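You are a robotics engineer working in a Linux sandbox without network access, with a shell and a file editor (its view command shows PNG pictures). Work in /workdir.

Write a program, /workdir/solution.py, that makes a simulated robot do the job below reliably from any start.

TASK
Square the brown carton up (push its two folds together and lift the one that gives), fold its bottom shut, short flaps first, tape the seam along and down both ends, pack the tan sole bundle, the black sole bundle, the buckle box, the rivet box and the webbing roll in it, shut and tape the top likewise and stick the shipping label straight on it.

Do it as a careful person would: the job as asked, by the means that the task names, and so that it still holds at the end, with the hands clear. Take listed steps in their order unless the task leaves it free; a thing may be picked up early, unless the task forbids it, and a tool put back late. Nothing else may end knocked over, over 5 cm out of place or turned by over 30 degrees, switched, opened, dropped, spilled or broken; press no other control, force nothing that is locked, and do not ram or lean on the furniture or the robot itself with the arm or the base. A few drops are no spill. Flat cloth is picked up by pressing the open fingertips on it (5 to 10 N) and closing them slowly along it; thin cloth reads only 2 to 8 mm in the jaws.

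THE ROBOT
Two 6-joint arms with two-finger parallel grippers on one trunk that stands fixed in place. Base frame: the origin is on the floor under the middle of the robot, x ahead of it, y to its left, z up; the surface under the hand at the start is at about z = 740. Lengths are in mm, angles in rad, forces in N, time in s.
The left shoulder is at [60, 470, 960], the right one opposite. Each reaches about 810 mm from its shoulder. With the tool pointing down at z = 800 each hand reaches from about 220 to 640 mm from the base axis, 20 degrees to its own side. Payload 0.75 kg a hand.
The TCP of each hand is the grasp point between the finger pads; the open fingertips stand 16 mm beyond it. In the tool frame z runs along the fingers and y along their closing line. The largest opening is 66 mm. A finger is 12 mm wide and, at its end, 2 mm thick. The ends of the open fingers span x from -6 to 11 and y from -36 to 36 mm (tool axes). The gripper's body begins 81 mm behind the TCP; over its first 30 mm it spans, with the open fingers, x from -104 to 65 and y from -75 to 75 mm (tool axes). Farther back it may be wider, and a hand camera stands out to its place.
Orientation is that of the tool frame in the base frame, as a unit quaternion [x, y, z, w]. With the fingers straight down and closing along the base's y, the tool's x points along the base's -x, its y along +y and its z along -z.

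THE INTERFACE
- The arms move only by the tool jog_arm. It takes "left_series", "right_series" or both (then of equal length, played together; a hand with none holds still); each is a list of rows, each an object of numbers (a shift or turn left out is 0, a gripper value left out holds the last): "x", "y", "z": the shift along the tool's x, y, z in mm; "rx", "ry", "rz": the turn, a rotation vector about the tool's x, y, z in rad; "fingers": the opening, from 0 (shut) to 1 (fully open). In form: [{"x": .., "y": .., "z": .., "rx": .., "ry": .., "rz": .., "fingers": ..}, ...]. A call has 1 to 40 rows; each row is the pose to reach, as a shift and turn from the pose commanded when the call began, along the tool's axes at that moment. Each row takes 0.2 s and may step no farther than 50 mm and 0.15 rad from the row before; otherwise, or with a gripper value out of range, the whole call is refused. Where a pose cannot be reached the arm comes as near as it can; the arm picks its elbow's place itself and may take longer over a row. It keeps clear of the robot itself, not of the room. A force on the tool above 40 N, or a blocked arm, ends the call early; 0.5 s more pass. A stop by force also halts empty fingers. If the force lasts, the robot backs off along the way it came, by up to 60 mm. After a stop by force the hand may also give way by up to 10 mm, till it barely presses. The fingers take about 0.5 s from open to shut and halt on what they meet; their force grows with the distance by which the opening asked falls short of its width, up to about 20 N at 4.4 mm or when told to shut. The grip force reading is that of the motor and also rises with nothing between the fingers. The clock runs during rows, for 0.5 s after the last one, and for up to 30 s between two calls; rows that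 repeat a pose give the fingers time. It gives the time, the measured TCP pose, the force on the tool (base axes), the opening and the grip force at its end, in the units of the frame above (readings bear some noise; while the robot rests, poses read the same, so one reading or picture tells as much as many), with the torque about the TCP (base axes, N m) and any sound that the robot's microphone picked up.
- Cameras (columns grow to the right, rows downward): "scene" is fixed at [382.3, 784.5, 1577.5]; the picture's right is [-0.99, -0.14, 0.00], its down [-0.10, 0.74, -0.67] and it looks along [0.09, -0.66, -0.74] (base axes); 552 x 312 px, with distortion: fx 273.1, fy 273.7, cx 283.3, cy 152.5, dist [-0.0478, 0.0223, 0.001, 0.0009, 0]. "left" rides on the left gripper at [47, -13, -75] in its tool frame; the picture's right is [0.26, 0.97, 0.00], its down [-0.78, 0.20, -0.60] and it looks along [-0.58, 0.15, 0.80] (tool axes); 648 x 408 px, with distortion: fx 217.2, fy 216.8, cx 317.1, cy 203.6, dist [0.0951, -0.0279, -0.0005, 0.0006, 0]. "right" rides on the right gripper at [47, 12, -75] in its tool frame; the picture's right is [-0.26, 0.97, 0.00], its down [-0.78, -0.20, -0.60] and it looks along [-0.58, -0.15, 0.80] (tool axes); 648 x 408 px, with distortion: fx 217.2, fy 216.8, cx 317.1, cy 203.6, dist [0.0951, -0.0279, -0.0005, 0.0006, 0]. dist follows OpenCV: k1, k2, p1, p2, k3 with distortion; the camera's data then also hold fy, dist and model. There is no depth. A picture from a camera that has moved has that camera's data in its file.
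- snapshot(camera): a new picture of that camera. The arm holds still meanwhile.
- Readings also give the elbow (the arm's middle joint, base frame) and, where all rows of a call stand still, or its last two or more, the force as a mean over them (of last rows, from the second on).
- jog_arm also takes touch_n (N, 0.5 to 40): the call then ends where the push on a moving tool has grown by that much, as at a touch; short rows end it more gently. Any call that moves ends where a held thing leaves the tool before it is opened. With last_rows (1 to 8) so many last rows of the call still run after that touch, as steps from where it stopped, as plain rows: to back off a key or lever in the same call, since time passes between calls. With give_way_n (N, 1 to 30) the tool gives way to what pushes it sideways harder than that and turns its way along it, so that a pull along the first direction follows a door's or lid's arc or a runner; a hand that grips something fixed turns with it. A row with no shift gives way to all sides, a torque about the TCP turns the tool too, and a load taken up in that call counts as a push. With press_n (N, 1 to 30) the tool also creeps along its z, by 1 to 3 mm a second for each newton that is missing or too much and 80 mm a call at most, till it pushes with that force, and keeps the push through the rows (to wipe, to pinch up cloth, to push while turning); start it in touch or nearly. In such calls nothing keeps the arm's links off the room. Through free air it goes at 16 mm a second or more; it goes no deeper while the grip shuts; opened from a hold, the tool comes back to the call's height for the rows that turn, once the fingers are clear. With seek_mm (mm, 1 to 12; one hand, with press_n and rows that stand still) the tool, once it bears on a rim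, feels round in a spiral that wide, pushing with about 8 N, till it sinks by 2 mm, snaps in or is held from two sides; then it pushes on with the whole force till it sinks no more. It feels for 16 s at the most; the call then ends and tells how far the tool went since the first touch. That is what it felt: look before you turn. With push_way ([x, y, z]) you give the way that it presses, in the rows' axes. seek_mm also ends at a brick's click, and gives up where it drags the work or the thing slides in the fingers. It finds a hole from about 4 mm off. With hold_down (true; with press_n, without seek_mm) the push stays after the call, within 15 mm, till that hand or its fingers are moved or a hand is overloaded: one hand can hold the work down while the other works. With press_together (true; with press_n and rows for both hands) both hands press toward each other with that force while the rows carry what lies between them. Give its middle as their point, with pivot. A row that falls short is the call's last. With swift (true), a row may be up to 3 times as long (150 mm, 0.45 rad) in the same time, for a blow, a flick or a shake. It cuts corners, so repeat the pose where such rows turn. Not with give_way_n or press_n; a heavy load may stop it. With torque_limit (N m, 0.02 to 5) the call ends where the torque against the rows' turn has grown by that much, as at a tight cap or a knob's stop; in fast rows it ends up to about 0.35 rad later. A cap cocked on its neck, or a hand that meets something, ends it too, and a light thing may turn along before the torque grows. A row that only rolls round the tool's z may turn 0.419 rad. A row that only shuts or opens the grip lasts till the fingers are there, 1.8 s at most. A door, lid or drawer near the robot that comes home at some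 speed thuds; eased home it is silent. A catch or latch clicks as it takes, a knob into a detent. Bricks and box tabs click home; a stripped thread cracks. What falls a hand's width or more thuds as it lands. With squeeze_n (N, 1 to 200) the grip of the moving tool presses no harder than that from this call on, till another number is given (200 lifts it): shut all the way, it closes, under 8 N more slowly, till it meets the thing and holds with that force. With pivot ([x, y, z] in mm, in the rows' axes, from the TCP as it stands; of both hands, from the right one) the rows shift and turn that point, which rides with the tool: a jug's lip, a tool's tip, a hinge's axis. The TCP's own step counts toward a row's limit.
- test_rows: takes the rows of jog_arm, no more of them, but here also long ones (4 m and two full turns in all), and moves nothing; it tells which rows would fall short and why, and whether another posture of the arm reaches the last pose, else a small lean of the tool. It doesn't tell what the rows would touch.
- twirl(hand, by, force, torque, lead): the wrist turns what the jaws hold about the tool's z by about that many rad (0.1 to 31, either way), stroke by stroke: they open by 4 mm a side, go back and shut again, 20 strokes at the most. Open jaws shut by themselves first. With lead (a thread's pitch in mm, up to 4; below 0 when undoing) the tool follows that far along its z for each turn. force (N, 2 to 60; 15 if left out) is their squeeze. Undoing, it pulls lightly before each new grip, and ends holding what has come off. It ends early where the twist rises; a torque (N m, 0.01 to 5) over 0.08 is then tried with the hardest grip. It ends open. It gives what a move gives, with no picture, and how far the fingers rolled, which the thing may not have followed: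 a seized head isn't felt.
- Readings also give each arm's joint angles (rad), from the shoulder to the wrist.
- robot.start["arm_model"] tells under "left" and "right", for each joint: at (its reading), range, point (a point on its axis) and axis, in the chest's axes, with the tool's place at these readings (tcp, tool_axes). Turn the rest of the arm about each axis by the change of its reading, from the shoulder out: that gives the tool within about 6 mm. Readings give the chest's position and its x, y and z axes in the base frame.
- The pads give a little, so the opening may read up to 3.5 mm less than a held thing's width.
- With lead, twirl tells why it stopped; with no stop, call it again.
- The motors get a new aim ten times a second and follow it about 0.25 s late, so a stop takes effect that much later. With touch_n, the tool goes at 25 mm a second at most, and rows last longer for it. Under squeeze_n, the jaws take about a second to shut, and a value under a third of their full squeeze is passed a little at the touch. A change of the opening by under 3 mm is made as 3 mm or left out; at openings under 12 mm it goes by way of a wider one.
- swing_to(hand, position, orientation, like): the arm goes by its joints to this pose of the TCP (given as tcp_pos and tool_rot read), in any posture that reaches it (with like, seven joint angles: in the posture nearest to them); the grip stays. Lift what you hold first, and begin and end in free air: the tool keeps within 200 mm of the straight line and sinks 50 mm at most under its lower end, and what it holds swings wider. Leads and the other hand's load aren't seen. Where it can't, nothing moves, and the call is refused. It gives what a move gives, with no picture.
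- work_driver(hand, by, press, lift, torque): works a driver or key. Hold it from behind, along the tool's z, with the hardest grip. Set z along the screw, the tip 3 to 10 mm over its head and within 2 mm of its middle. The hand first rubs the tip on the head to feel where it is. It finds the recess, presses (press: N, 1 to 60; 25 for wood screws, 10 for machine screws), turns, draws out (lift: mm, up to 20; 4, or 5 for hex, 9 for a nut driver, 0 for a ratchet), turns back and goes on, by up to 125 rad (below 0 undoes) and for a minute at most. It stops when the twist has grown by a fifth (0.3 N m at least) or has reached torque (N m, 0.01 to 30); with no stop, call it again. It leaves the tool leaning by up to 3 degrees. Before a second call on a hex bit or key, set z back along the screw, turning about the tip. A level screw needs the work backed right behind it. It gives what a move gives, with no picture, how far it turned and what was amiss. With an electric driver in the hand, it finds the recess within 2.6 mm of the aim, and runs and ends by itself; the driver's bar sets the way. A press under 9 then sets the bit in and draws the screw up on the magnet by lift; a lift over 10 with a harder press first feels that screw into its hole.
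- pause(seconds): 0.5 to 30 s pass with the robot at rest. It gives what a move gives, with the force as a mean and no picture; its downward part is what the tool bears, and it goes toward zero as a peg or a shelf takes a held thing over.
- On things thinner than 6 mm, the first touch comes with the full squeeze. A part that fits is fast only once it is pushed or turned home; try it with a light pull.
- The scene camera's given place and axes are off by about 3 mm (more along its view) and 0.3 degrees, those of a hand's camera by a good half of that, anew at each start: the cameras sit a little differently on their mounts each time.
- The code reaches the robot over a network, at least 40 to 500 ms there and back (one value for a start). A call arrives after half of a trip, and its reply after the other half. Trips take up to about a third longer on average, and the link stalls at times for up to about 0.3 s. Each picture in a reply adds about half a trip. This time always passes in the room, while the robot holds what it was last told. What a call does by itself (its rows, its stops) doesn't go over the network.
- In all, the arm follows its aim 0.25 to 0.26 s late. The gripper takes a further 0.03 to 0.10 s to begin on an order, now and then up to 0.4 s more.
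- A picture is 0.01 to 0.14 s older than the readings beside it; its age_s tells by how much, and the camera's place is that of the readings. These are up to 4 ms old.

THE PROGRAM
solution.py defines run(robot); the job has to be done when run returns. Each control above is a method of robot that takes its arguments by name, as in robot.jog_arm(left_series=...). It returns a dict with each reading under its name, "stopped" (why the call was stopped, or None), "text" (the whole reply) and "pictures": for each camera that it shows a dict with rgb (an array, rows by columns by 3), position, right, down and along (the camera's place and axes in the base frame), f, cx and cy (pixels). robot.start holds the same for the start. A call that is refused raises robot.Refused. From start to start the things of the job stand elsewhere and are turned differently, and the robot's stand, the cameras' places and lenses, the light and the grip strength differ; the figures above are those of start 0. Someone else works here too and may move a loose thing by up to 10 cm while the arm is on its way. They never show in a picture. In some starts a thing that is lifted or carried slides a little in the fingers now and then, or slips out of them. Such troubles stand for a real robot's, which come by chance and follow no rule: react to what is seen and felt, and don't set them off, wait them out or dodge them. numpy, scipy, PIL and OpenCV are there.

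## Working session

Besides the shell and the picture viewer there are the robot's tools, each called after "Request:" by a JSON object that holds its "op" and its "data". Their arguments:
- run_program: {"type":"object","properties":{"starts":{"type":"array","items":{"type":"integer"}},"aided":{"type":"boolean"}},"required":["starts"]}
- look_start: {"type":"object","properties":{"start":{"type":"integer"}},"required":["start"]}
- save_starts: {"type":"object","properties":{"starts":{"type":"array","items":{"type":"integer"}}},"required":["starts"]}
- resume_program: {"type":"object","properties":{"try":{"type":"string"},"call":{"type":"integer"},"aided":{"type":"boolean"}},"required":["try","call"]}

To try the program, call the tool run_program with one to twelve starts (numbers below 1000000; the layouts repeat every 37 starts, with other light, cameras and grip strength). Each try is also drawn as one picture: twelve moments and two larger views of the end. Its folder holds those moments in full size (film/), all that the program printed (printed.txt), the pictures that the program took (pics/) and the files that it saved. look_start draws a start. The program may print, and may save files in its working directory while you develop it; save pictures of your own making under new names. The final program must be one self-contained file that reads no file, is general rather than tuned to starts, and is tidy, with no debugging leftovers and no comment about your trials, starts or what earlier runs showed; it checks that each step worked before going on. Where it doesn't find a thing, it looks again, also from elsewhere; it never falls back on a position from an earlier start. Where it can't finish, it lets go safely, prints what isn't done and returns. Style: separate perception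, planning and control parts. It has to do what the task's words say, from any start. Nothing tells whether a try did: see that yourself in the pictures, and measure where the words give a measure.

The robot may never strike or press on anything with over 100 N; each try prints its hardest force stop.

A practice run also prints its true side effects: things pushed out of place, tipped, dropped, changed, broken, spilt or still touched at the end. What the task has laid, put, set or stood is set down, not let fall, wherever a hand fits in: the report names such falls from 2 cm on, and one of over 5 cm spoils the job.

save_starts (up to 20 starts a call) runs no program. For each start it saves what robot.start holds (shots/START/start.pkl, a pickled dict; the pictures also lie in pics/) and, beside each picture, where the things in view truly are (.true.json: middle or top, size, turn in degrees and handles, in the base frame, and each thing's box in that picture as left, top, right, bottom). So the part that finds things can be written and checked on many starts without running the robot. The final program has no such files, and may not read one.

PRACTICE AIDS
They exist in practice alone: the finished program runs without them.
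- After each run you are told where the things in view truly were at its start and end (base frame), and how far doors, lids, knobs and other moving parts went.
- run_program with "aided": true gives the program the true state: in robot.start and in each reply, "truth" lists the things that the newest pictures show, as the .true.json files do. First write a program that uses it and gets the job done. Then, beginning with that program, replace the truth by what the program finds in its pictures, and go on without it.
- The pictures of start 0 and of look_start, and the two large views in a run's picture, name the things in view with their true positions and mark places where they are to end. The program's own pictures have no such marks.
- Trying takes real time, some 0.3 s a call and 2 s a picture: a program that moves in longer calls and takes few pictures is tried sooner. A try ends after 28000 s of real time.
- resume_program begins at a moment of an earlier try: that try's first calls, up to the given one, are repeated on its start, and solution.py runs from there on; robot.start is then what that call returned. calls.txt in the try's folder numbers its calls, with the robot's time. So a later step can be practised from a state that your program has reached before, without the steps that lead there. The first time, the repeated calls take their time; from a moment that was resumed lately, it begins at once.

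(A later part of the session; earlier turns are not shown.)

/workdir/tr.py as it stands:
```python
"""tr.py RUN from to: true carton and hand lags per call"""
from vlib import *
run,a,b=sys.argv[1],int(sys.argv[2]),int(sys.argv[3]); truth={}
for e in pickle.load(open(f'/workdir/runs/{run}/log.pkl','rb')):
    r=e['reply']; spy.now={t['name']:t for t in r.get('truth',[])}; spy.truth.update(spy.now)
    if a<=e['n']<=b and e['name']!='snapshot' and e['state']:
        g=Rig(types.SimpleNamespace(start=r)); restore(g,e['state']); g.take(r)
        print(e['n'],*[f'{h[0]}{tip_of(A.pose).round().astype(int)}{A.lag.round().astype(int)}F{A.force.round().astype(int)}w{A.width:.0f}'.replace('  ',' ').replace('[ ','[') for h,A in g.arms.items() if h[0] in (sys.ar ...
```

View /workdir/runs/075_start14/film.png

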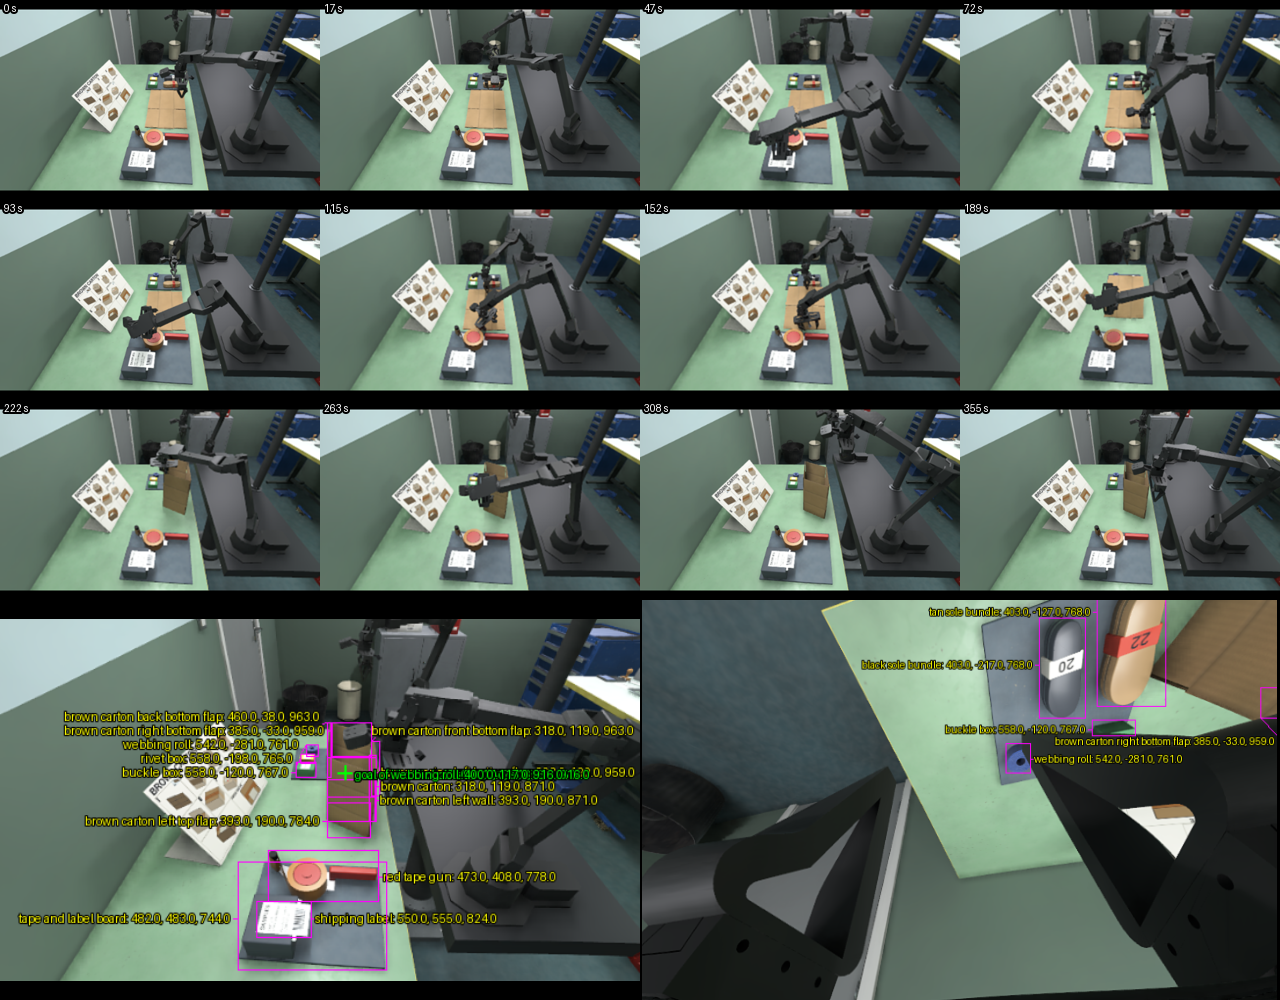

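```bash
cd /workdir && python3 tr.py 075_start14 71 125 | cut -c1-190
```

```text
72 l[442 306 767][-1 2 0]F[1 0 0]w66 r[443 -34 774][-1 2 1]F[0 0 2]w66 T 454,215 h0.2 sh2 
73 l[445 297 751][2 0 1]F[-4 1 1]w66 r[442 -28 757][-2 1 -1]F[-4 -5 1]w66 T 454,215 h0.2 sh2 
74 l[445 292 750][2 2 0]F[-4 2 2]w66 r[443 -24 756][-1 -1 -1]F[-5 -6 1]w66 T 454,216 h0.3 sh2 
75 l[446 293 750][3 2 0]F[-2 10 3]w66 r[443 -23 756][0 -1 -1]F[-1 -10  3]w66 T 455,216 h0.3 sh2 
76 l[446 293 750][3 2 0]F[-3 14 1]w66 r[444 -24 756][0 -1 -6]F[5 -8 -3]w66 T 455,216 h0.3 sh2 
77 l[446 293 750][3 2 -1]F[-4 18 2]w66 r[442 -24 757][-2 -2 -11]F[4 -12 -2]w66 T 455,215 h0.0 sh2 
78 l[447 292 750][4 3 -1]F[0 18 1]w66 r[441 -24 767][-3 -2 -12]F[3 -17 -4]w66 T 455,214 h-0.3 sh2  tilt2 up3
79 l[425 302 751][5 1 1]F[-3 18 0]w66 r[440 -24 775][-4 -2 -13]F[1 -15 -3]w66 T 454,214 h-0.4 sh2  tilt3 up6
80 l[416 326 750][5 2 -1]F[-3 18 2]w66 r[441 -23 784][-3 -1 -11]F[1 -13 -2]w66 T 454,215 h-0.3 sh2  tilt4 up8
81 l[417 323 750][5 6 -1]F[-4 18 -1]w66 r[439 -25 800][-5 -2 -14]F[-1 -15 -2]w66 T 454,212 h-0.5 sh2  tilt7 up13
82 l[417 318 750][6 9 -1]F[-3 17 -1]w66 r[442 -27 820][-2 -4 -11]F[7 -9 1]w66 T 456,207 h-0.2 sh2  tilt9 up18
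83 l[414 326 750][3 2 -1]F[5 9 -3]w66 r[443 -23 793][-1 -1 -3]F[-5 -15  1]w66 T 453,214 h0.6 sh2  tilt6 up11
84 l[446 294 749][3 5 -1]F[5 10 -2]w66 r[439 -22 774][-4 0 -5]F[0 -9 1]w66 T 454,216 h-0.4 sh2  tilt3 up5
85 l[445 294 750][2 3 -1]F[1 1 -3]w66 r[441 -23 756][-2 0 -2]F[-4 -7 2]w66 T 454,216 h-0.0 sh2 
86 l[442 304 788][-1 0 -2]F[-1 0 -4]w66 r[439 -38 787][-5 -3 -11]F[2 1 -2]w66 T 453,215 h0.4 sh2 
87 l[443 305 791][0 1 1]F[0 0 2]w66 r[438 -39 787][-5 -3 -11]F[2 1 -2]w66 T 453,215 h0.4 sh2 
88 l[443 305 790][0 1 0]F[1 0 1]w66 r[439 -39 789][-5 -3 -10]F[0 1 -3]w66 T 453,215 h0.4 sh2 
89 l[443 306 790][0 2 -1]F[2 -1 1]w66 r[445 -33 799][1 2 1]F[1 0 -3]w66 T 453,215 h0.4 sh2 
90 l[442 305 788][-1 1 -2]F[-3 2 0]w66 r[443 -35 798][-1 1 -1]F[6 6 -1]w66 T 453,215 h0.4 sh2 
91 l[444 303 790][1 -1 0]F[-2 0 -1]w66 r[444 -36 799][0 0 0]F[7 5 -2]w66 T 453,215 h0.4 sh2 
95 l[443 304 766][0 0 0]F[0 0 2]w66 r[446 -35 782][2 1 7]F[0 1 2]w66 T 453,215 h0.4 sh2 
96 l[444 295 750][1 -2 0]F[-3 2 2]w66 r[444 -30 760][1 -1 1]F[-5 -5 0]w66 T 454,215 h0.3 sh2 
97 l[444 298 750][1 0 0]F[-5 1 1]w66 r[444 -29 759][1 0 1]F[-5 -5 1]w66 T 453,215 h0.4 sh2 
98 l[444 293 749][1 3 -1]F[-3 2 2]w66 r[445 -24 759][2 -1 0]F[-5 -6 2]w66 T 453,215 h0.4 sh2 
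99 l[446 293 749][3 2 -1]F[1 9 1]w66 r[445 -23 759][1 -1 0]F[-2 -11  2]w66 T 454,216 h0.4 sh2 
100 l[446 293 749][3 2 -1]F[-1 13 1]w66 r[445 -24 759][2 -2 -5]F[2 -11 -2]w66 T 453,215 h0.3 sh2 
101 l[446 292 749][3 2 -1]F[-2 16 1]w66 r[443 -25 761][0 -2 -9]F[3 -12 -2]w66 T 453,215 h-0.1 sh2 
102 l[446 293 749][3 4 -1]F[-3 19 2]w66 r[444 -23 772][0 -1 -8]F[5 -14 -1]w66 T 453,215 h0.2 sh7 
103 l[423 302 750][2 1 0]F[-4 18 0]w66 r[444 -23 783][0 0 -6]F[-1 -16  0]w66 T 452,214 h0.4 sh10 
104 l[413 325 750][2 1 0]F[-4 16 1]w66 r[443 -22 789][0 0 -8]F[2 -12 -2]w66 T 451,213 h0.5 sh13 
105 l[415 322 749][4 4 -2]F[-2 15 0]w66 r[441 -21 809][-3 2 -6]F[0 -13  0]w66 T 451,209 h-0.1 sh20 
106 l[414 314 749][3 5 -1]F[-1 16 0]w66 r[441 -20 830][-2 3 -2]F[6 -7 3]w66 T 451,201 h-0.1 sh28 
107 l[414 291 749][3 5 -1]F[-3 16 0]w66 r[441 -18 869][-2 5 5]F[3 -8 8]w66 T 451,177 h-0.1 sh45 
108 l[413 257 750][2 2 -1]F[1 11 0]w66 r[440 -14 902][-3 10 14]F[4 -4 12]w66 T 450,141 h-0.2 sh64  tilt1 up2
109 l[413 224 751][1 -1 0]F[0 8 0]w66 r[437 -9 917][-7 15 17]F[2 -1 13]w66 T 448,107 h-0.6 sh79  tilt1 up3
110 l[414 196 752][2 -3 1]F[-2 5 0]w66 r[436 -11 921][-7 14 14]F[-1 -3 6]w66 T 449,78 h-1.0 sh90  tilt2 up4
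111 l[416 196 752][4 -2 1]F[-1 8 0]w66 r[438  2 917][-6 1 2]F[-9 -12 21]w66 T 450,77 h-1.3 sh94  tilt2 up5
112 l[418 228 772][0 1 -1]F[3 -1 -3]w66 r[438 32 914][-5 9 1]F[-2 -2 16]w65 T 450,77 h-1.4 sh103 
113 l[330 378 1050][0 -2 0]F[4 -1 2]w66 r[438 33 914][-6 10 0]F[0 0 15]w65 T 450,77 h-1.4 sh103 
114 l[329 379 1050][-1 -1 0]F[4 -1 1]w66 r[437 32 913][-6 9 -1]F[5 6 16]w65 T 450,77 h-1.4 sh103 
115 l[329 379 1050][-1 -1 0]F[3 0 2]w66 r[438 32 914][-6 9 0]F[4 6 13]w65 T 450,77 h-1.4 sh103 
116 l[329 379 1050][-1 -1 0]F[3 0 1]w66 r[438 32 913][-6 9 -1]F[6 6 12]w65 T 449,77 h-1.4 sh103 
117 l[329 379 1050][-1 -1 0]F[2 0 1]w66 r[438 31 913][-5 8 -1]F[4 5 12]w65 T 449,76 h-1.4 sh103 
118 l[328 379 1050][-2 -1 0]F[2 0 1]w66 r[438 30 914][-5 7 0]F[1 3 9]w66 T 449,76 h-1.4 sh102 
119 l[328 379 1050][-2 -1 0]F[1 0 1]w66 r[438 25 916][-5 5 2]F[4 7 7]w66 T 449,76 h-1.4 sh100 
120 l[328 379 1050][-2 -1 0]F[2 0 0]w66 r[442 -33 912][-2 2 3]F[4 3 6]w66 T 455,82 h-1.3 sh78 
121 l[328 379 1050][-2 -1 0]F[3 0 2]w66 r[443 -75 886][-1 -1 -7]F[6 5 0]w66 T 457,113 h-1.7 sh49 
122 l[328 379 1050][-2 -1 0]F[2 0 1]w66 r[444 -100 870][0 1 -4]F[5 5 -2]w66 T 457,113 h-1.7 sh49 
123 l[328 379 1049][-2 -1 -1]F[2 -1 0]w66 r[445 -112 960][1 -1 -4]F[1 0 -2]w66 T 457,113 h-1.7 sh49 
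124 l[492 273 966][1 3 1]F[-6 0 0]w66 r[445 -112 962][1 -1 -2]F[1 1 -2]w66 T 458,113 h-1.7 sh49 
125 l[492 273 966][2 3 2]F[-4 0 -1]w66 r[388 -192 947][0 1 0]F[4 1 -2]w66 T 458,113 h-1.7 sh49 
```

```bash
cd /workdir && cat src/plan.py
```

```text
# ======================================================================
# Planning: clearances and hand poses
# ======================================================================

def skin(solid, spacing):
    """Points on the edges and diagonals of a convex solid."""
    pairs = [(a, b) for a in range(len(solid)) for b in range(a)]
    return np.concatenate([np.linspace(solid[a], solid[b], int(np.linalg.norm(solid[a] - solid[b]) / spacing) + 2)
                           for a, b in pairs])


FINGER_SKIN = thinned(skin(finger_solids(np.eye(4), 0)[0], 4.0), 5.0)
BODY_SKIN = thinned(np.concatenate([skin(solid, 9.0) for solid in hand_solids(np.eye(4), 0)[2:]]), 10.0)


def hand_points(T, width, tips=0.0):
    """Points all over a hand, leaving out the last `tips` mm of the fingers."""
    finger = FINGER_SKIN[FINGER_SKIN[:, 2] <= TIP - tips] + vec(0, width / 2, 0)
    return place(T, np.concatenate([finger, finger * vec(1, -1, 1), BODY_SKIN]))


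def gap(points, boxes, enough=60.0):
    """The least distance from some points to some boxes, up to `enough`; below zero inside."""
    low, high, least = points.min(axis=0) - enough, points.max(axis=0) + enough, enough
    for box in boxes:
        if np.all(box.max(axis=0) > low) and np.all(box.min(axis=0) < high):
            edges = box[[4, 2, 1]] - box[0]
            size = np.sqrt((edges ** 2).sum(axis=1))
            beyond = np.abs((edges / size[:, None]) @ (points - box.mean(axis=0)).T) - size[:, None] / 2
            least = min(least, (np.sqrt((np.maximum(beyond, 0) ** 2).sum(axis=0)) + np.minimum(beyond.max(axis=0), 0)).min())
    return least


def hand_boxes(T, width):
    """Boxes that enclose a hand."""
    return hand_solids(T, width)[2:] + [block(T, (-12, -width / 2 - 10, -15), (16, width / 2 + 10, TIP)),
                                        block(T, (-16, -width / 2 - 28, -80), (30, width / 2 + 28, -15))]


def ease(side, poses, obstacles, width, tips=0.0, beat=0.0):
    """How comfortably an arm takes these poses in turn: 1 with room to spare, below 0 not at all.

    `obstacles` is a list of boxes, or one such list for each pose.  The search ends once it cannot beat `beat`."""
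    least, q = 1.0, None
    for T in poses:
        found = inverse(side, T)
        if not found:
            return -np.inf
        q = found[0] if q is None else q + wrap(found[0] - q, 2 * np.pi)
        stretch = np.linalg.norm(T[:3, 3] - HAND * T[:3, 2] - shoulder(side))
        least = min(least, (REACH - stretch) / 20, joint_margin(q) / 0.25 - 0.2, q[4] / 0.25 - 0.3)
    for k, T in enumerate(poses):
        if least > beat:
            boxes = obstacles[k] if obstacles and isinstance(obstacles[0], list) else obstacles
            least = min(least, gap(hand_points(T, width, tips), boxes, 12) / 12)
    return least


def best_of(side, options, poses_of, obstacles, width, tips=0.0):
    """The first option whose poses are comfortable, or else the most comfortable one, and its comfort."""
    best, most = None, 0.0
    for option in options:
        comfort = ease(side, poses_of(option), obstacles, width, tips, most)
        if comfort > most:
            best, most = option, comfort
        if most >= 1:
            break
    return best, most


def choose(side, options, poses_of, obstacles, width, tips=0.0, what='do that'):
    best, _ = best_of(side, options, poses_of, obstacles, width, tips)
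    expect(best is not None, f'the {side} hand has no room to {what}')
    return best


def choose_hand(options, poses_of, obstacles, width, what):
    """The hand that is more comfortable with one of its options, and that option."""
    found = {side: best_of(side, options[side], poses_of, obstacles, width) for side in options}
    side = max(found, key=lambda side: found[side][1])
    expect(found[side][0] is not None, f'neither hand has room to {what}')
    return side, found[side][0]


def best_pair(shares, poses_of, obstacles, widths, tips=0.0):
    """An option for each hand such that they also keep clear of each other, and their comfort.

    Each of `shares` gives both hands a list of options; `obstacles` is a list of boxes for each pose."""
    best, most = None, 0.0
    for options, first in ((options, first) for options in shares for first in SIDE):
        one, comfort = best_of(first, options[first], poses_of, obstacles, widths[first], tips)
        if comfort > most:
            both = [boxes + hand_boxes(T, widths[first] + 16) for boxes, T in zip(obstacles, poses_of(one))]
            two, other = best_of(OTHER[first], options[OTHER[first]], poses_of, both, widths[OTHER[first]], tips)
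            if min(comfort, other) > most:
                best, most = {first: one, OTHER[first]: two}, min(comfort, other)
        if most >= 0.9:
            break
    return best, most


def choose_both(shares, poses_of, obstacles, widths, tips=0.0, what='do that'):
    best, _ = best_pair(shares, poses_of, obstacles, widths, tips)
    expect(best is not None, f'the hands have no room to {what}')
    return best


FOREARM_SKIN = thinned(skin(block(np.eye(4), (-32, -48, 0), (32, 48, FOREARM + 30)), 20.0), 25.0)


def home(side):
    """A pose high above the hand's own board, out of the other one's way."""
    return tool((330, 380 * SIDE[side], 1050), (0.1, 0, -1), (-1, 0, 0))


def straight(side, q, T):
    """Joint angles that take the hand straight from q to a pose, or None."""
    start, way = forward(side, q), [q]
    count = int(np.linalg.norm(T[:3, 3] - start[:3, 3]) / 15) + 1
    for k in range(1, count + 1):
        after = nearest_posture(side, between(start, T, k / count), way[-1])
        if after is None or joint_margin(after) < 0.05 or np.abs(after - way[-1]).max() > 0.4:
            return None
        way.append(after)
    return way


# Straight ways out of a tight place: back along the fingers, up, and towards the shoulder.
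EXITS = ((0, 0, 0), (0, 45, 0), (45, 0, 0), (0, 100, 0), (100, 0, 0), (50, 100, 0), (0, 70, 70), (0, 170, 0), (0, 170, 90),
         (0, 20, 110), (0, 260, 60))


def route(side, start, end, shapes, obstacles, room=24.0, swerves=(0,)):
    """Joint angles along a clear way between two postures: a straight way out, and the rest.

    `shapes` are the points that ride with the tool at the start and at the end."""
    def clearance(q, shape):
        _, fore, _, hand = chain(side, q)
        return min(gap(place(hand, shape), obstacles, room), gap(place(fore, FOREARM_SKIN), obstacles, room))

    def exits(q, shape):
        T, least = forward(side, q), min(clearance(q, shape), 12) - 3
        inward = unit((shoulder(side) - T[:3, 3]) * (1, 1, 0))
        ways = [straight(side, q, shift(*(place(rz(swerve), inward) * near + vec(0, 0, up))) @ T @ shift(z=-back))
                for back, up, near in EXITS for swerve in (swerves if near else (0,))]
        ways = [(way, clearance(way[-1], either)) for way in ways if way and all(clearance(q, shape) >= least for q in way[::2])]
        return [(way, margin) for way, margin in ways if margin >= least]

    def sweep(a, b):
        return np.abs(a - b) @ vec(450, 450, 400, 150, 220, 90)

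    def clear(a, b, at_a, at_b):
        length = sweep(a, b)
        shares = np.linspace(0, 1, int(length / 25) + 2)
        return all(clearance(a + (b - a) * s, either) >= min(room, at_a + 0.1 * s * length, at_b + 0.1 * (1 - s) * length) - 3
                   for s in shares[np.argsort(np.arange(len(shares)) % 4, kind='stable')])

    def cost(plan):
        out, via, back, at_a, at_b = plan
        stops = [start, out[-1], *via, back[-1], end]
        return sum(map(sweep, stops, stops[1:])) + 25 * (2 * room - at_a - at_b)

    if clearance(end, shapes[1]) < 0:
        raise Trouble(f'the {side} hand has no room at {np.round(forward(side, end)[:3, 3])}')
    either = thinned(np.concatenate(shapes), 12.0)
    vias = [[], [posture(side, home(side))], [posture(side, shift(-40, -SIDE[side] * 130, 90) @ home(side))]]
    outs, backs, tried = exits(start, shapes[0]), exits(end, shapes[1]), {}
    plans = [(out, via, back, at_a, at_b) for out, at_a in outs for back, at_b in backs for via in vias]
    for out, via, back, at_a, at_b in sorted(plans, key=cost):
        stops, margins = [out[-1], *via, back[-1]], [at_a, *[room] * len(via), at_b]
        for leg in zip(stops, stops[1:], margins, margins[1:]):
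            key = np.r_[leg[0], leg[1]].tobytes()
            tried[key] = tried[key] if key in tried else clear(*leg)
            if not tried[key]:
                break
        else:
            across = [q for a, b in zip(stops, stops[1:]) for q in np.linspace(a, b, int(sweep(a, b) / 15) + 2)[1:]]
            return out, out[-1:] + across + back[-2::-1]
    if len(swerves) == 1:
        return route(side, start, end, shapes, obstacles, 16.0, (0, 45, -45, 90, -90))
    raise Trouble(f'the {side} hand finds no clear way to {np.round(forward(side, end)[:3, 3])}')


def leaning(side, x, y, z, tilt, towards, yaw):
    """A pose of the left hand, or its mirror image for the right one; at yaw 0 the camera is on the robot's side."""
    s = SIDE[side]
    return tool((x, s * y, z), (sin(tilt) * cos(towards), s * sin(tilt) * sin(towards), -cos(tilt)), (-cos(yaw), -s * sin(yaw), 0))


def lookout(side, target, distance, elevation, azimuth, obstacles, load=()):
    """A pose whose camera sees a target over the fingers from about that way; the azimuth is mirrored for the right hand."""
    s = SIDE[side]
    sight = inv(tool((47, -13 * s, -75), (-0.32, 0.08 * s, 1), (1, 0, 0), 0))
    options = [tool(target + distance * way, -way, -vec(cos(roll), s * sin(roll), 0), 0) @ sight
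               for up, aside in ((0, 0), (0, 20), (0, -20), (12, 0), (12, 40), (-12, 20), (12, -40), (25, 60), (-25, 60))
               for way in [vec(cos(elevation + up) * cos(azimuth + aside), s * cos(elevation + up) * sin(azimuth + aside),
                               sin(elevation + up))]
               for roll in (0, 45, -45, 90, -90, 135, -135)]
    options = [T for T in options if not load or gap(place(T, np.concatenate([skin(box, 30.0) for box in load])), obstacles) > 25]
    return choose(side, options, lambda T: [T, T @ shift(z=25)], obstacles, 66, what='look from')


DOWN = tool((0, 0, 0), (0, 0, -1), (-1, 0, 0))


def pointings(tilts):
    """Ways to point the fingers down, the more upright ones first, as poses with the fingertips at the origin."""
    return [rz(towards) @ ry(-tilt) @ rz(roll) @ DOWN
            for tilt in tilts for towards in range(0, 360, 30) for roll in range(0, 360, 45)]


def touching(pointing, point, normal, off=0.0, finger=0.0):
    """A pointing, moved so that the fingertip at the tool's y = `finger` stands `off` before a point of a surface.

    The normal points into the surface."""
    corners = place(pointing, [(x, finger + y, TIP) for x in (-6, 11) for y in ((0, 2 * np.sign(finger)) if finger else (-2, 2))])
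    depth = corners @ normal
    leading = np.average(corners, axis=0, weights=np.exp(depth / 2))
    return shift(*(point - leading - normal * (depth.max() - leading @ normal + off))) @ pointing


def pressing(carton, name, angle, pointing, way=1, along=0.0, radius=60.0, off=0.0, width=0.0):
    """A hand that pushes on a flap's outer face (way 1) or inner face (-1), and the direction of that push.

    A shut hand pushes with its fingertips, an open one straddles the flap and pushes with one pad."""
    F, T = carton.crease(name) @ ry(angle), rz(carton.yaw) @ pointing
    normal, point = way * F[:3, 0], place(F, (-way * CARD / 2, along, radius))
    if not width:
        return touching(T, point, normal, off), normal
    sign = way * np.sign(T[:3, 1] @ carton.crease(name)[:3, 0])
    T, facing = touching(T, point, normal, 0, -sign * width / 2), sign * T[:3, 1]
    past_edge = (place(T, (0, -sign * width / 2, TIP)) - point - (FLAP - radius) * F[:3, 2]) @ facing
    return shift(*(-facing * max(past_edge, 0) - normal * off)) @ T, normal


def astride(tilts=(30, 45, 15), rolls=(0, 15, -15, 30, -30)):
    """Pointings that close across the seam and lean along it."""
    return [rx(roll) @ ry(way * tilt) @ tool((0, 0, 0), (0, 0, -1), (camera, 0, 0))
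            for roll in rolls for tilt in tilts for way in (1, -1) for camera in (1, -1)]


DIAGONAL = np.degrees(np.arctan2(WIDTH + 2 * CARD, LENGTH + 2 * CARD))


def straddle(side, shear, tilt, camera, swivel, off=0.0):
    """An open hand with a pad on either side of an upright corner, in a frame whose x runs along the carton's diagonal."""
    corner = (LENGTH / 2 + CARD + WIDTH / 2 * cos(shear), WIDTH / 2 + CARD, 0)
    wall = 2 * (DIAGONAL + swivel)
    return (rz(90 + 90 * SIDE[side] - DIAGONAL) @ shift(*np.negative(corner)) @ rz(DIAGONAL + swivel)
            @ shift(33 * sin(wall) - off - max(11 * camera * sin(tilt), -6 * camera * sin(tilt)), 33 * cos(wall))
            @ ry(tilt) @ tool((0, 0, 0), (1, 0, 0), (0, 0, camera)))


def flipping(carton, stage, option, off=0.0):
    """A hand on its corner while the carton's diagonal has a pose and the carton is rolled about it."""
    (diagonal, roll), (side, way, camera, tilts, swivel) = stage, option
    return diagonal @ rx(way * roll) @ straddle(side, carton.shear, np.interp(roll, (0, 180), tilts), camera, swivel, off)


def plan_flip(bench, carton, goal):
    """The stages of turning the carton over, an option for each hand, and their comfort."""
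    start = carton.rim @ shift(z=-63) @ rz(DIAGONAL)
    end = level(goal.x, goal.y, goal.yaw - DIAGONAL, TABLE_Z + 63 + CARD / 2)
    high = [level(*A[:2, 3], heading(A), 935) for A in (start, end)]
    stages = ([(between(start, high[0], share, 0), 0) for share in (0, 0.5)]
              + [(between(*high, k ** 2 / 36, 0), 30 * k) for k in range(7)]
              + [(between(high[1], end, share, 0), 180) for share in (0.25, 0.5, 1)])
    body = [place(inv(start), plate) for plate in carton.solids()]
    shares = [{side: [(side, way, camera, tilts, swivel) for swivel in (0, -8, 8) for camera in (1, -1)
                      for tilts in ((25, -35), (15, -40), (35, -40), (35, -30))] for side in SIDE} for way in (1, -1)]
    obstacles = [bench.obstacles('carton') + [place(A @ rx(roll), plate) for plate in body] * (roll % 180 == 0)
                 for A, roll in stages]
    return stages, *best_pair(shares, lambda option: [flipping(carton, stage, option, 18) for stage in stages], obstacles,
                              dict.fromkeys(SIDE, 66))


def hook(side, point, tilt, swivel=0.0, lean=0.0, width=66.0):
    """In the carton's frame: the hand whose outer finger lays its pad's edge against the fold on that side."""
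    s = SIDE[side]
    T = rx(-s * lean) @ rz(s * swivel) @ tool((0, 0, 0), (0, -s * sin(tilt), -cos(tilt)), (-1, 0, 0))
    return shift(*point) @ T @ shift(y=-s * width / 2)


def edge_hook(side, flat, turn, along, lean, off=0.0):
    """A hook on one of the flat carton's edges: a fold at turn 0, the flaps' ends at 90."""
    T = ry(lean) @ hook(side, (0, 0, 0), 11)
    lowest = place(T, [(x, SIDE[side] * 33, TIP) for x in (-6, 11)])[:, 2].min()
    half = FLAT_SIZE[turn % 180 == 0] / 2
    height = 7 if turn % 180 == 0 and SIDE[side] * cos(turn) < 0 else 2.5
    return flat.frame @ shift(y=-WIDTH / 2) @ rz(turn) @ shift(along, SIDE[side] * (half + off), height - lowest) @ T


def opening_stage(C, shear, heights, slide, back_off=-1.5):
    """Both hooks for a tube opened to `shear`, slid to the right by `slide` times its shrinking, and the diagonal."""
    y = -slide * WIDTH * (1 - cos(shear))
    swivel, lean = np.interp(shear, (10, 16), (0, -90)), np.interp(shear, (12, 40, 90), (0, 5, 50))
    left = hook('left', (-10, y + LENGTH / 2 + CARD * sin(shear) - 6 * sin(swivel) * cos(lean) + back_off,
                         heights[0] + 4 * sin(lean)), 15, swivel, lean)
    right = hook('right', (-10, y - LENGTH / 2 - WIDTH * cos(shear) - back_off,
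                           heights[1] + WIDTH * (sin(shear) - sin(2)) - np.interp(shear, (20, 70), (0, 10))),
                 np.interp(shear, (20, 70), (15, 25)))
    return C @ left, C @ right, C[:3, :3] @ unit((0, LENGTH + WIDTH * cos(shear), -WIDTH * sin(shear)))


def notch(C, shear):
    """The right hook in the fold that it has lifted."""
    return C @ hook('right', (-10, -LENGTH / 2 - WIDTH * cos(shear), CARD + WIDTH * sin(shear)), np.interp(shear, (96, 134), (20, 35)))


def towards_end(carton, name, end):
    """The sign of the way along a flap's crease that leads to the named wall."""
    return np.sign(place(inv(carton.crease(name)), carton.crease(end)[:3, 3])[1])


def flap_grips(carton, name, end, along, radius, tilts):
    """Poses, in a long flap's own frame, that pinch it towards one end and lean that way."""
    way = towards_end(carton, name, end)
    return [tool((0, way * along, radius), (0, -way * sin(tilt), -cos(tilt)), (0, way * camera, 0))
            for tilt in tilts for camera in (1, -1)]


def on_flap(carton, name, grip, angle=None):
    """The hand's pose for a grip on a flap that stands at an angle, or as it is."""
    return carton.crease(name) @ ry(carton.flaps[name] if angle is None else angle) @ grip


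def wedge(carton, across, tilt, camera, height):
    """An open hand in the gap between the short flaps, closing along the seam."""
    return carton.rim @ shift(0, across, height) @ rx(-tilt) @ tool((0, 0, 0), (0, 0, -1), (0, camera, 0))


LONG_FLAP = {'left': 'back', 'right': 'front'}


def plan_long_flaps(bench, way):
    """How to fold the long flaps and carry the carton by them along a way.

    Gives the hand that begins, both grips, the flaps' angles while carrying, and how the other hand holds the short flaps."""
    carton, goal = bench.carton, way[-1]

    def held(side, grip, angle):
        name = LONG_FLAP[side]
        return ([on_flap(carton, name, grip) @ shift(z=-55)]
                + [on_flap(carton, name, grip, passed) for passed in np.linspace(carton.flaps[name], angle, 4)]
                + [on_flap(stage, name, grip, angle) for stage in way]
                + [on_flap(goal, name, grip, 70), on_flap(goal, name, grip, 46) @ shift(z=-40)])

    def plan(first):
        angles = {'left': max(48, carton.flaps['back']), 'right': 68 if first == 'right' else max(15, carton.flaps['front'])}
        found = {side: best_of(side, flap_grips(carton, name, side, 76, 46, (55, 50, 45, 60, 40, 35)),
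                               lambda grip: held(side, grip, angles[side]), bench.obstacles('carton'), 30)
                 for side, name in LONG_FLAP.items()}
        grips, comfort = {side: found[side][0] for side in SIDE}, min(found[side][1] for side in SIDE)
        if not comfort or carton.flaps[LONG_FLAP[first]] > 25:
            return (first, grips, angles, None), 2 * comfort
        boxes = (bench.obstacles(*SHORT) + carton.changed({LONG_FLAP[first]: 45}).solids(SHORT)
                 + hand_boxes(on_flap(carton, LONG_FLAP[first], grips[first], 45), 0))
        wedging, room = best_of(OTHER[first], [(SIDE[first] * across, tilt, camera) for tilt in (0, 7, 14, 21)
                                               for across in (12, 0, 24, -12, -24) for camera in (1, -1)],
                                lambda option: [wedge(carton, *option, height) for height in (-12, 40, 70)], boxes, 56)
        return (first, grips, angles, wedging), min(comfort, room)

    best, comfort = max(map(plan, SIDE), key=lambda found: found[1])
    expect(comfort > 0, 'the hands have no room to fold the long flaps')
    return best


def carried(start, goal, share, sideways=None):
    """The carton part of the way to another place, turning about its middle; the way along y may have its own share."""
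    x, y, _ = start.middle + vec(share, share if sideways is None else sideways, 0) * (goal.middle - start.middle)
    return start.placed(x, y, start.yaw + share * wrap(goal.yaw - start.yaw))


def sliding_way(start, goal):
    """Stages of the flat carton that keep it away from the goods on its right for as long as possible."""
    early = goal.middle[1] > start.middle[1]
    return [carried(start, goal, share, np.clip(6 * share - (0 if early else 5), 0, 1))
            for share in (0, 0.08, 0.17, 0.33, 0.5, 0.67, 0.83, 0.92, 1)]


def free_place(bench, carton, spot, room=8.0):
    """The carton as near to a spot (x, y, yaw) as the table's edge and the other things allow."""
    others = [board_solid(side, T) for side, T in bench.boards.items()] + bench.things(*bench.packed)
    shape = np.concatenate([skin(plate, 25.0) for plate in carton.placed(0, 0, spot[2]).solids()])
    shape = thinned(shape[shape[:, 2] < LABEL_Z], 10.0)
    for x, y in sorted(patch(spot, 130, 5.0).reshape(-1, 2), key=lambda place: np.hypot(*(place - spot[:2]))):
        if x > bench.edge[0, 3] + (110 if isinstance(carton, Tube) else 66) and gap(shape + (x, y, 0), others) > room:
            return carton.placed(x, y, spot[2])
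    raise Trouble('there is no room for the carton on the table')


def hook_room(bench, flat):
    """How much room the things on the boards leave for the hooks at both folds of the flat carton."""
    hooks = opening_stage(flat.frame, flat.shear, (2, 8.5), 0, 0)[:2]
    return min(gap(hand_points(T, 66), bench.things()) for T in hooks)


def opening_place(bench, flat):
    """Where the flat carton is to be shifted next on its way to a place where it can be opened and taken up."""
    if abs(flat.yaw) > 25:
        return free_place(bench, flat, (400, flat.middle[1], np.sign(flat.yaw) * max(12, abs(flat.yaw) - 60)), 2)
    middle = np.mean([T[1, 3] for T in bench.boards.values()])
    return max((free_place(bench, flat, (455, middle + aside, 0), 2) for aside in range(-45, 20, 8)),
               key=lambda there: min(hook_room(bench, there), 16) - abs(there.middle[1] - flat.middle[1]) / 50)


def folding_place(bench, carton):
    """A place where one of the hands reaches well over the carton's middle."""
    there = free_place(bench, carton, (380, -45, 88))
    return there if there.y < -15 else free_place(bench, carton, (380, 45, 88))


def taping_place(bench, carton):
    return free_place(bench, carton.changed(dict.fromkeys(WALLS, 60.0)), (385, -18, 45))


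ROLLER = 12.0
GUN_GRIP = tool((-172, 33, -12), (sin(35), 0, -cos(35)), (1, 0, 0))


def gun_at(along, height, lean):
    """In the rim's frame: the gun with its roller there and its handle leaning forward."""
    return shift(along, 0, height) @ ry(lean) @ frame(np.column_stack([(0, 0, -1), (-1, 0, 0), (0, 1, 0)]), 0)


def steadying(carton):
    """Ways for the right hand to lean on the front flap, clear of the seam."""
    return [carton.rim @ tool((-20, -62, 3), (sin(25), sin(35), -cos(42)), (1, 0, 0)) @ rz(turn) for turn in (0, 180, 90, -90)]


GRIP_DEPTH = 13.0

# The soles lie crosswise at the ends and the boxes between them, which leaves room to bend the short flaps well in.
# Along and across the seam, height above the floor, height of letting go, and rolls of the hand to choose from.
SLOTS = {'tan sole bundle': (61, 0, 0, 0, (16, 19, 13)), 'black sole bundle': (-58, 0, 0, 0, (-16, -19, -13, -10)),
         'buckle box': (0, -34, 0, 6, (0,)), 'rivet box': (0, 42, 0, 8, (0,)), 'webbing roll': (0, -20, 36, 1, (0,))}


def slot(carton, name):
    along, across, height, _, _ = SLOTS[name]
    return level(carton.x, carton.y, carton.yaw, TABLE_Z + 2 * CARD) @ level(along, across, -90, height)


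def way_in(carton, name, grip, turn, roll, pitch):
    """The hand's way down into the carton with one of the goods, which it holds with `grip` in that thing's frame."""
    (length, width, _), goal = GOODS[name], slot(carton, name)
    lift = max(SLOTS[name][3], abs(sin(roll)) * width / 2 + abs(sin(pitch)) * length / 2)
    put = shift(z=lift) @ goal @ rx(roll) @ ry(pitch) @ rz(-turn) @ grip
    inward = shift(*(carton.rim[:3, 3] - goal[:3, 3]) * (0.2, 0.2, 0))
    return [inward @ shift(z=140) @ put, inward @ shift(z=55) @ put, shift(z=15) @ put, put]


def attitudes(name):
    """The turns, rolls and pitches with which one of the goods may be set down."""
    length, width, _ = GOODS[name]
    return [(turn, roll, pitch) for pitch in (0, 12, 22)[:3 if length < 100 else 1] for roll in SLOTS[name][4]
            for turn in ((0, 180) if length > width else range(0, 360, 30))]


def packing_grip(bench, name, carton):
    """How to take one of the goods with room both where it lies and in the carton, and the comfort of that.

    The way is told by how the jaws will cant the thing, and by the grip in the thing's frame."""
    def poses(option):
        attitude, cant, grip = option
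        take = bench.places[name] @ cant @ grip
        return [take, shift(z=50) @ take, *way_in(carton, name, grip, *attitude)[2::-1]]

    options = [(attitude, shift(z=20 * abs(sin(cant))) @ rx(cant),
                rz(attitude[0]) @ shift(off_middle, 0, GOODS[name][2] - GRIP_DEPTH) @ ry(-lean) @ DOWN)
               for cant in (0, 9, -9) for off_middle in (0, 10, -10)[:1 if cant else 3] for lean in (0, 7, -7, 15, 22, 29, 36)
               for attitude in attitudes(name)]
    option, comfort = best_of('right', sorted(options, key=lambda option: option[0][2]), poses,
                              bench.obstacles(name, 'carton') + carton.solids(), GOODS[name][1] + 8, 8)
    return option and option[1:], comfort


def packing_place(bench):
    """A place for the carton at which both soles can be taken up beside it and set down in it."""
    splayed = Carton(0, 0, 0, legs=False, flaps={'front': -41, 'back': -41})
    best, most = free_place(bench, splayed, (380, -45, 90)), 0.0
    for x in (380, 355, 335, 315):
        nearest = free_place(bench, splayed, (x, -45, 90))
        for there in (nearest.changed(y=nearest.y + aside) for aside in (0, 10, 20, 30) if most < 0.4):
            comfort = min([packing_grip(bench, name, there)[1] for name in bench.places if 'sole' in name], default=1)
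            best, most = max((best, most), (there, comfort), key=lambda found: found[1])
    return best.changed(dict.fromkeys(WALLS, 0.0))


def packing_way(bench, name, grip):
    ways = [way_in(bench.carton, name, grip, *attitude) for attitude in attitudes(name)]
    return choose('right', ways, lambda way: way[2::-1], bench.obstacles(), GOODS[name][1] + 8, 8, f'put the {name} in')


LABEL_GRIP = shift(13 - LABEL_SIZE[0] / 2) @ rz(-35) @ ry(12) @ tool((0, 0, 0), (1, 0, 0), (0, 1, 0))
LABEL_ACROSS = 41.0


def label_at(carton, along, height, pitch):
    """The hand that holds the label with its gripped end there, in the rim's frame."""
    return carton.rim @ shift(along, LABEL_ACROSS, height) @ ry(pitch) @ shift(LABEL_SIZE[0] / 2) @ LABEL_GRIP
```

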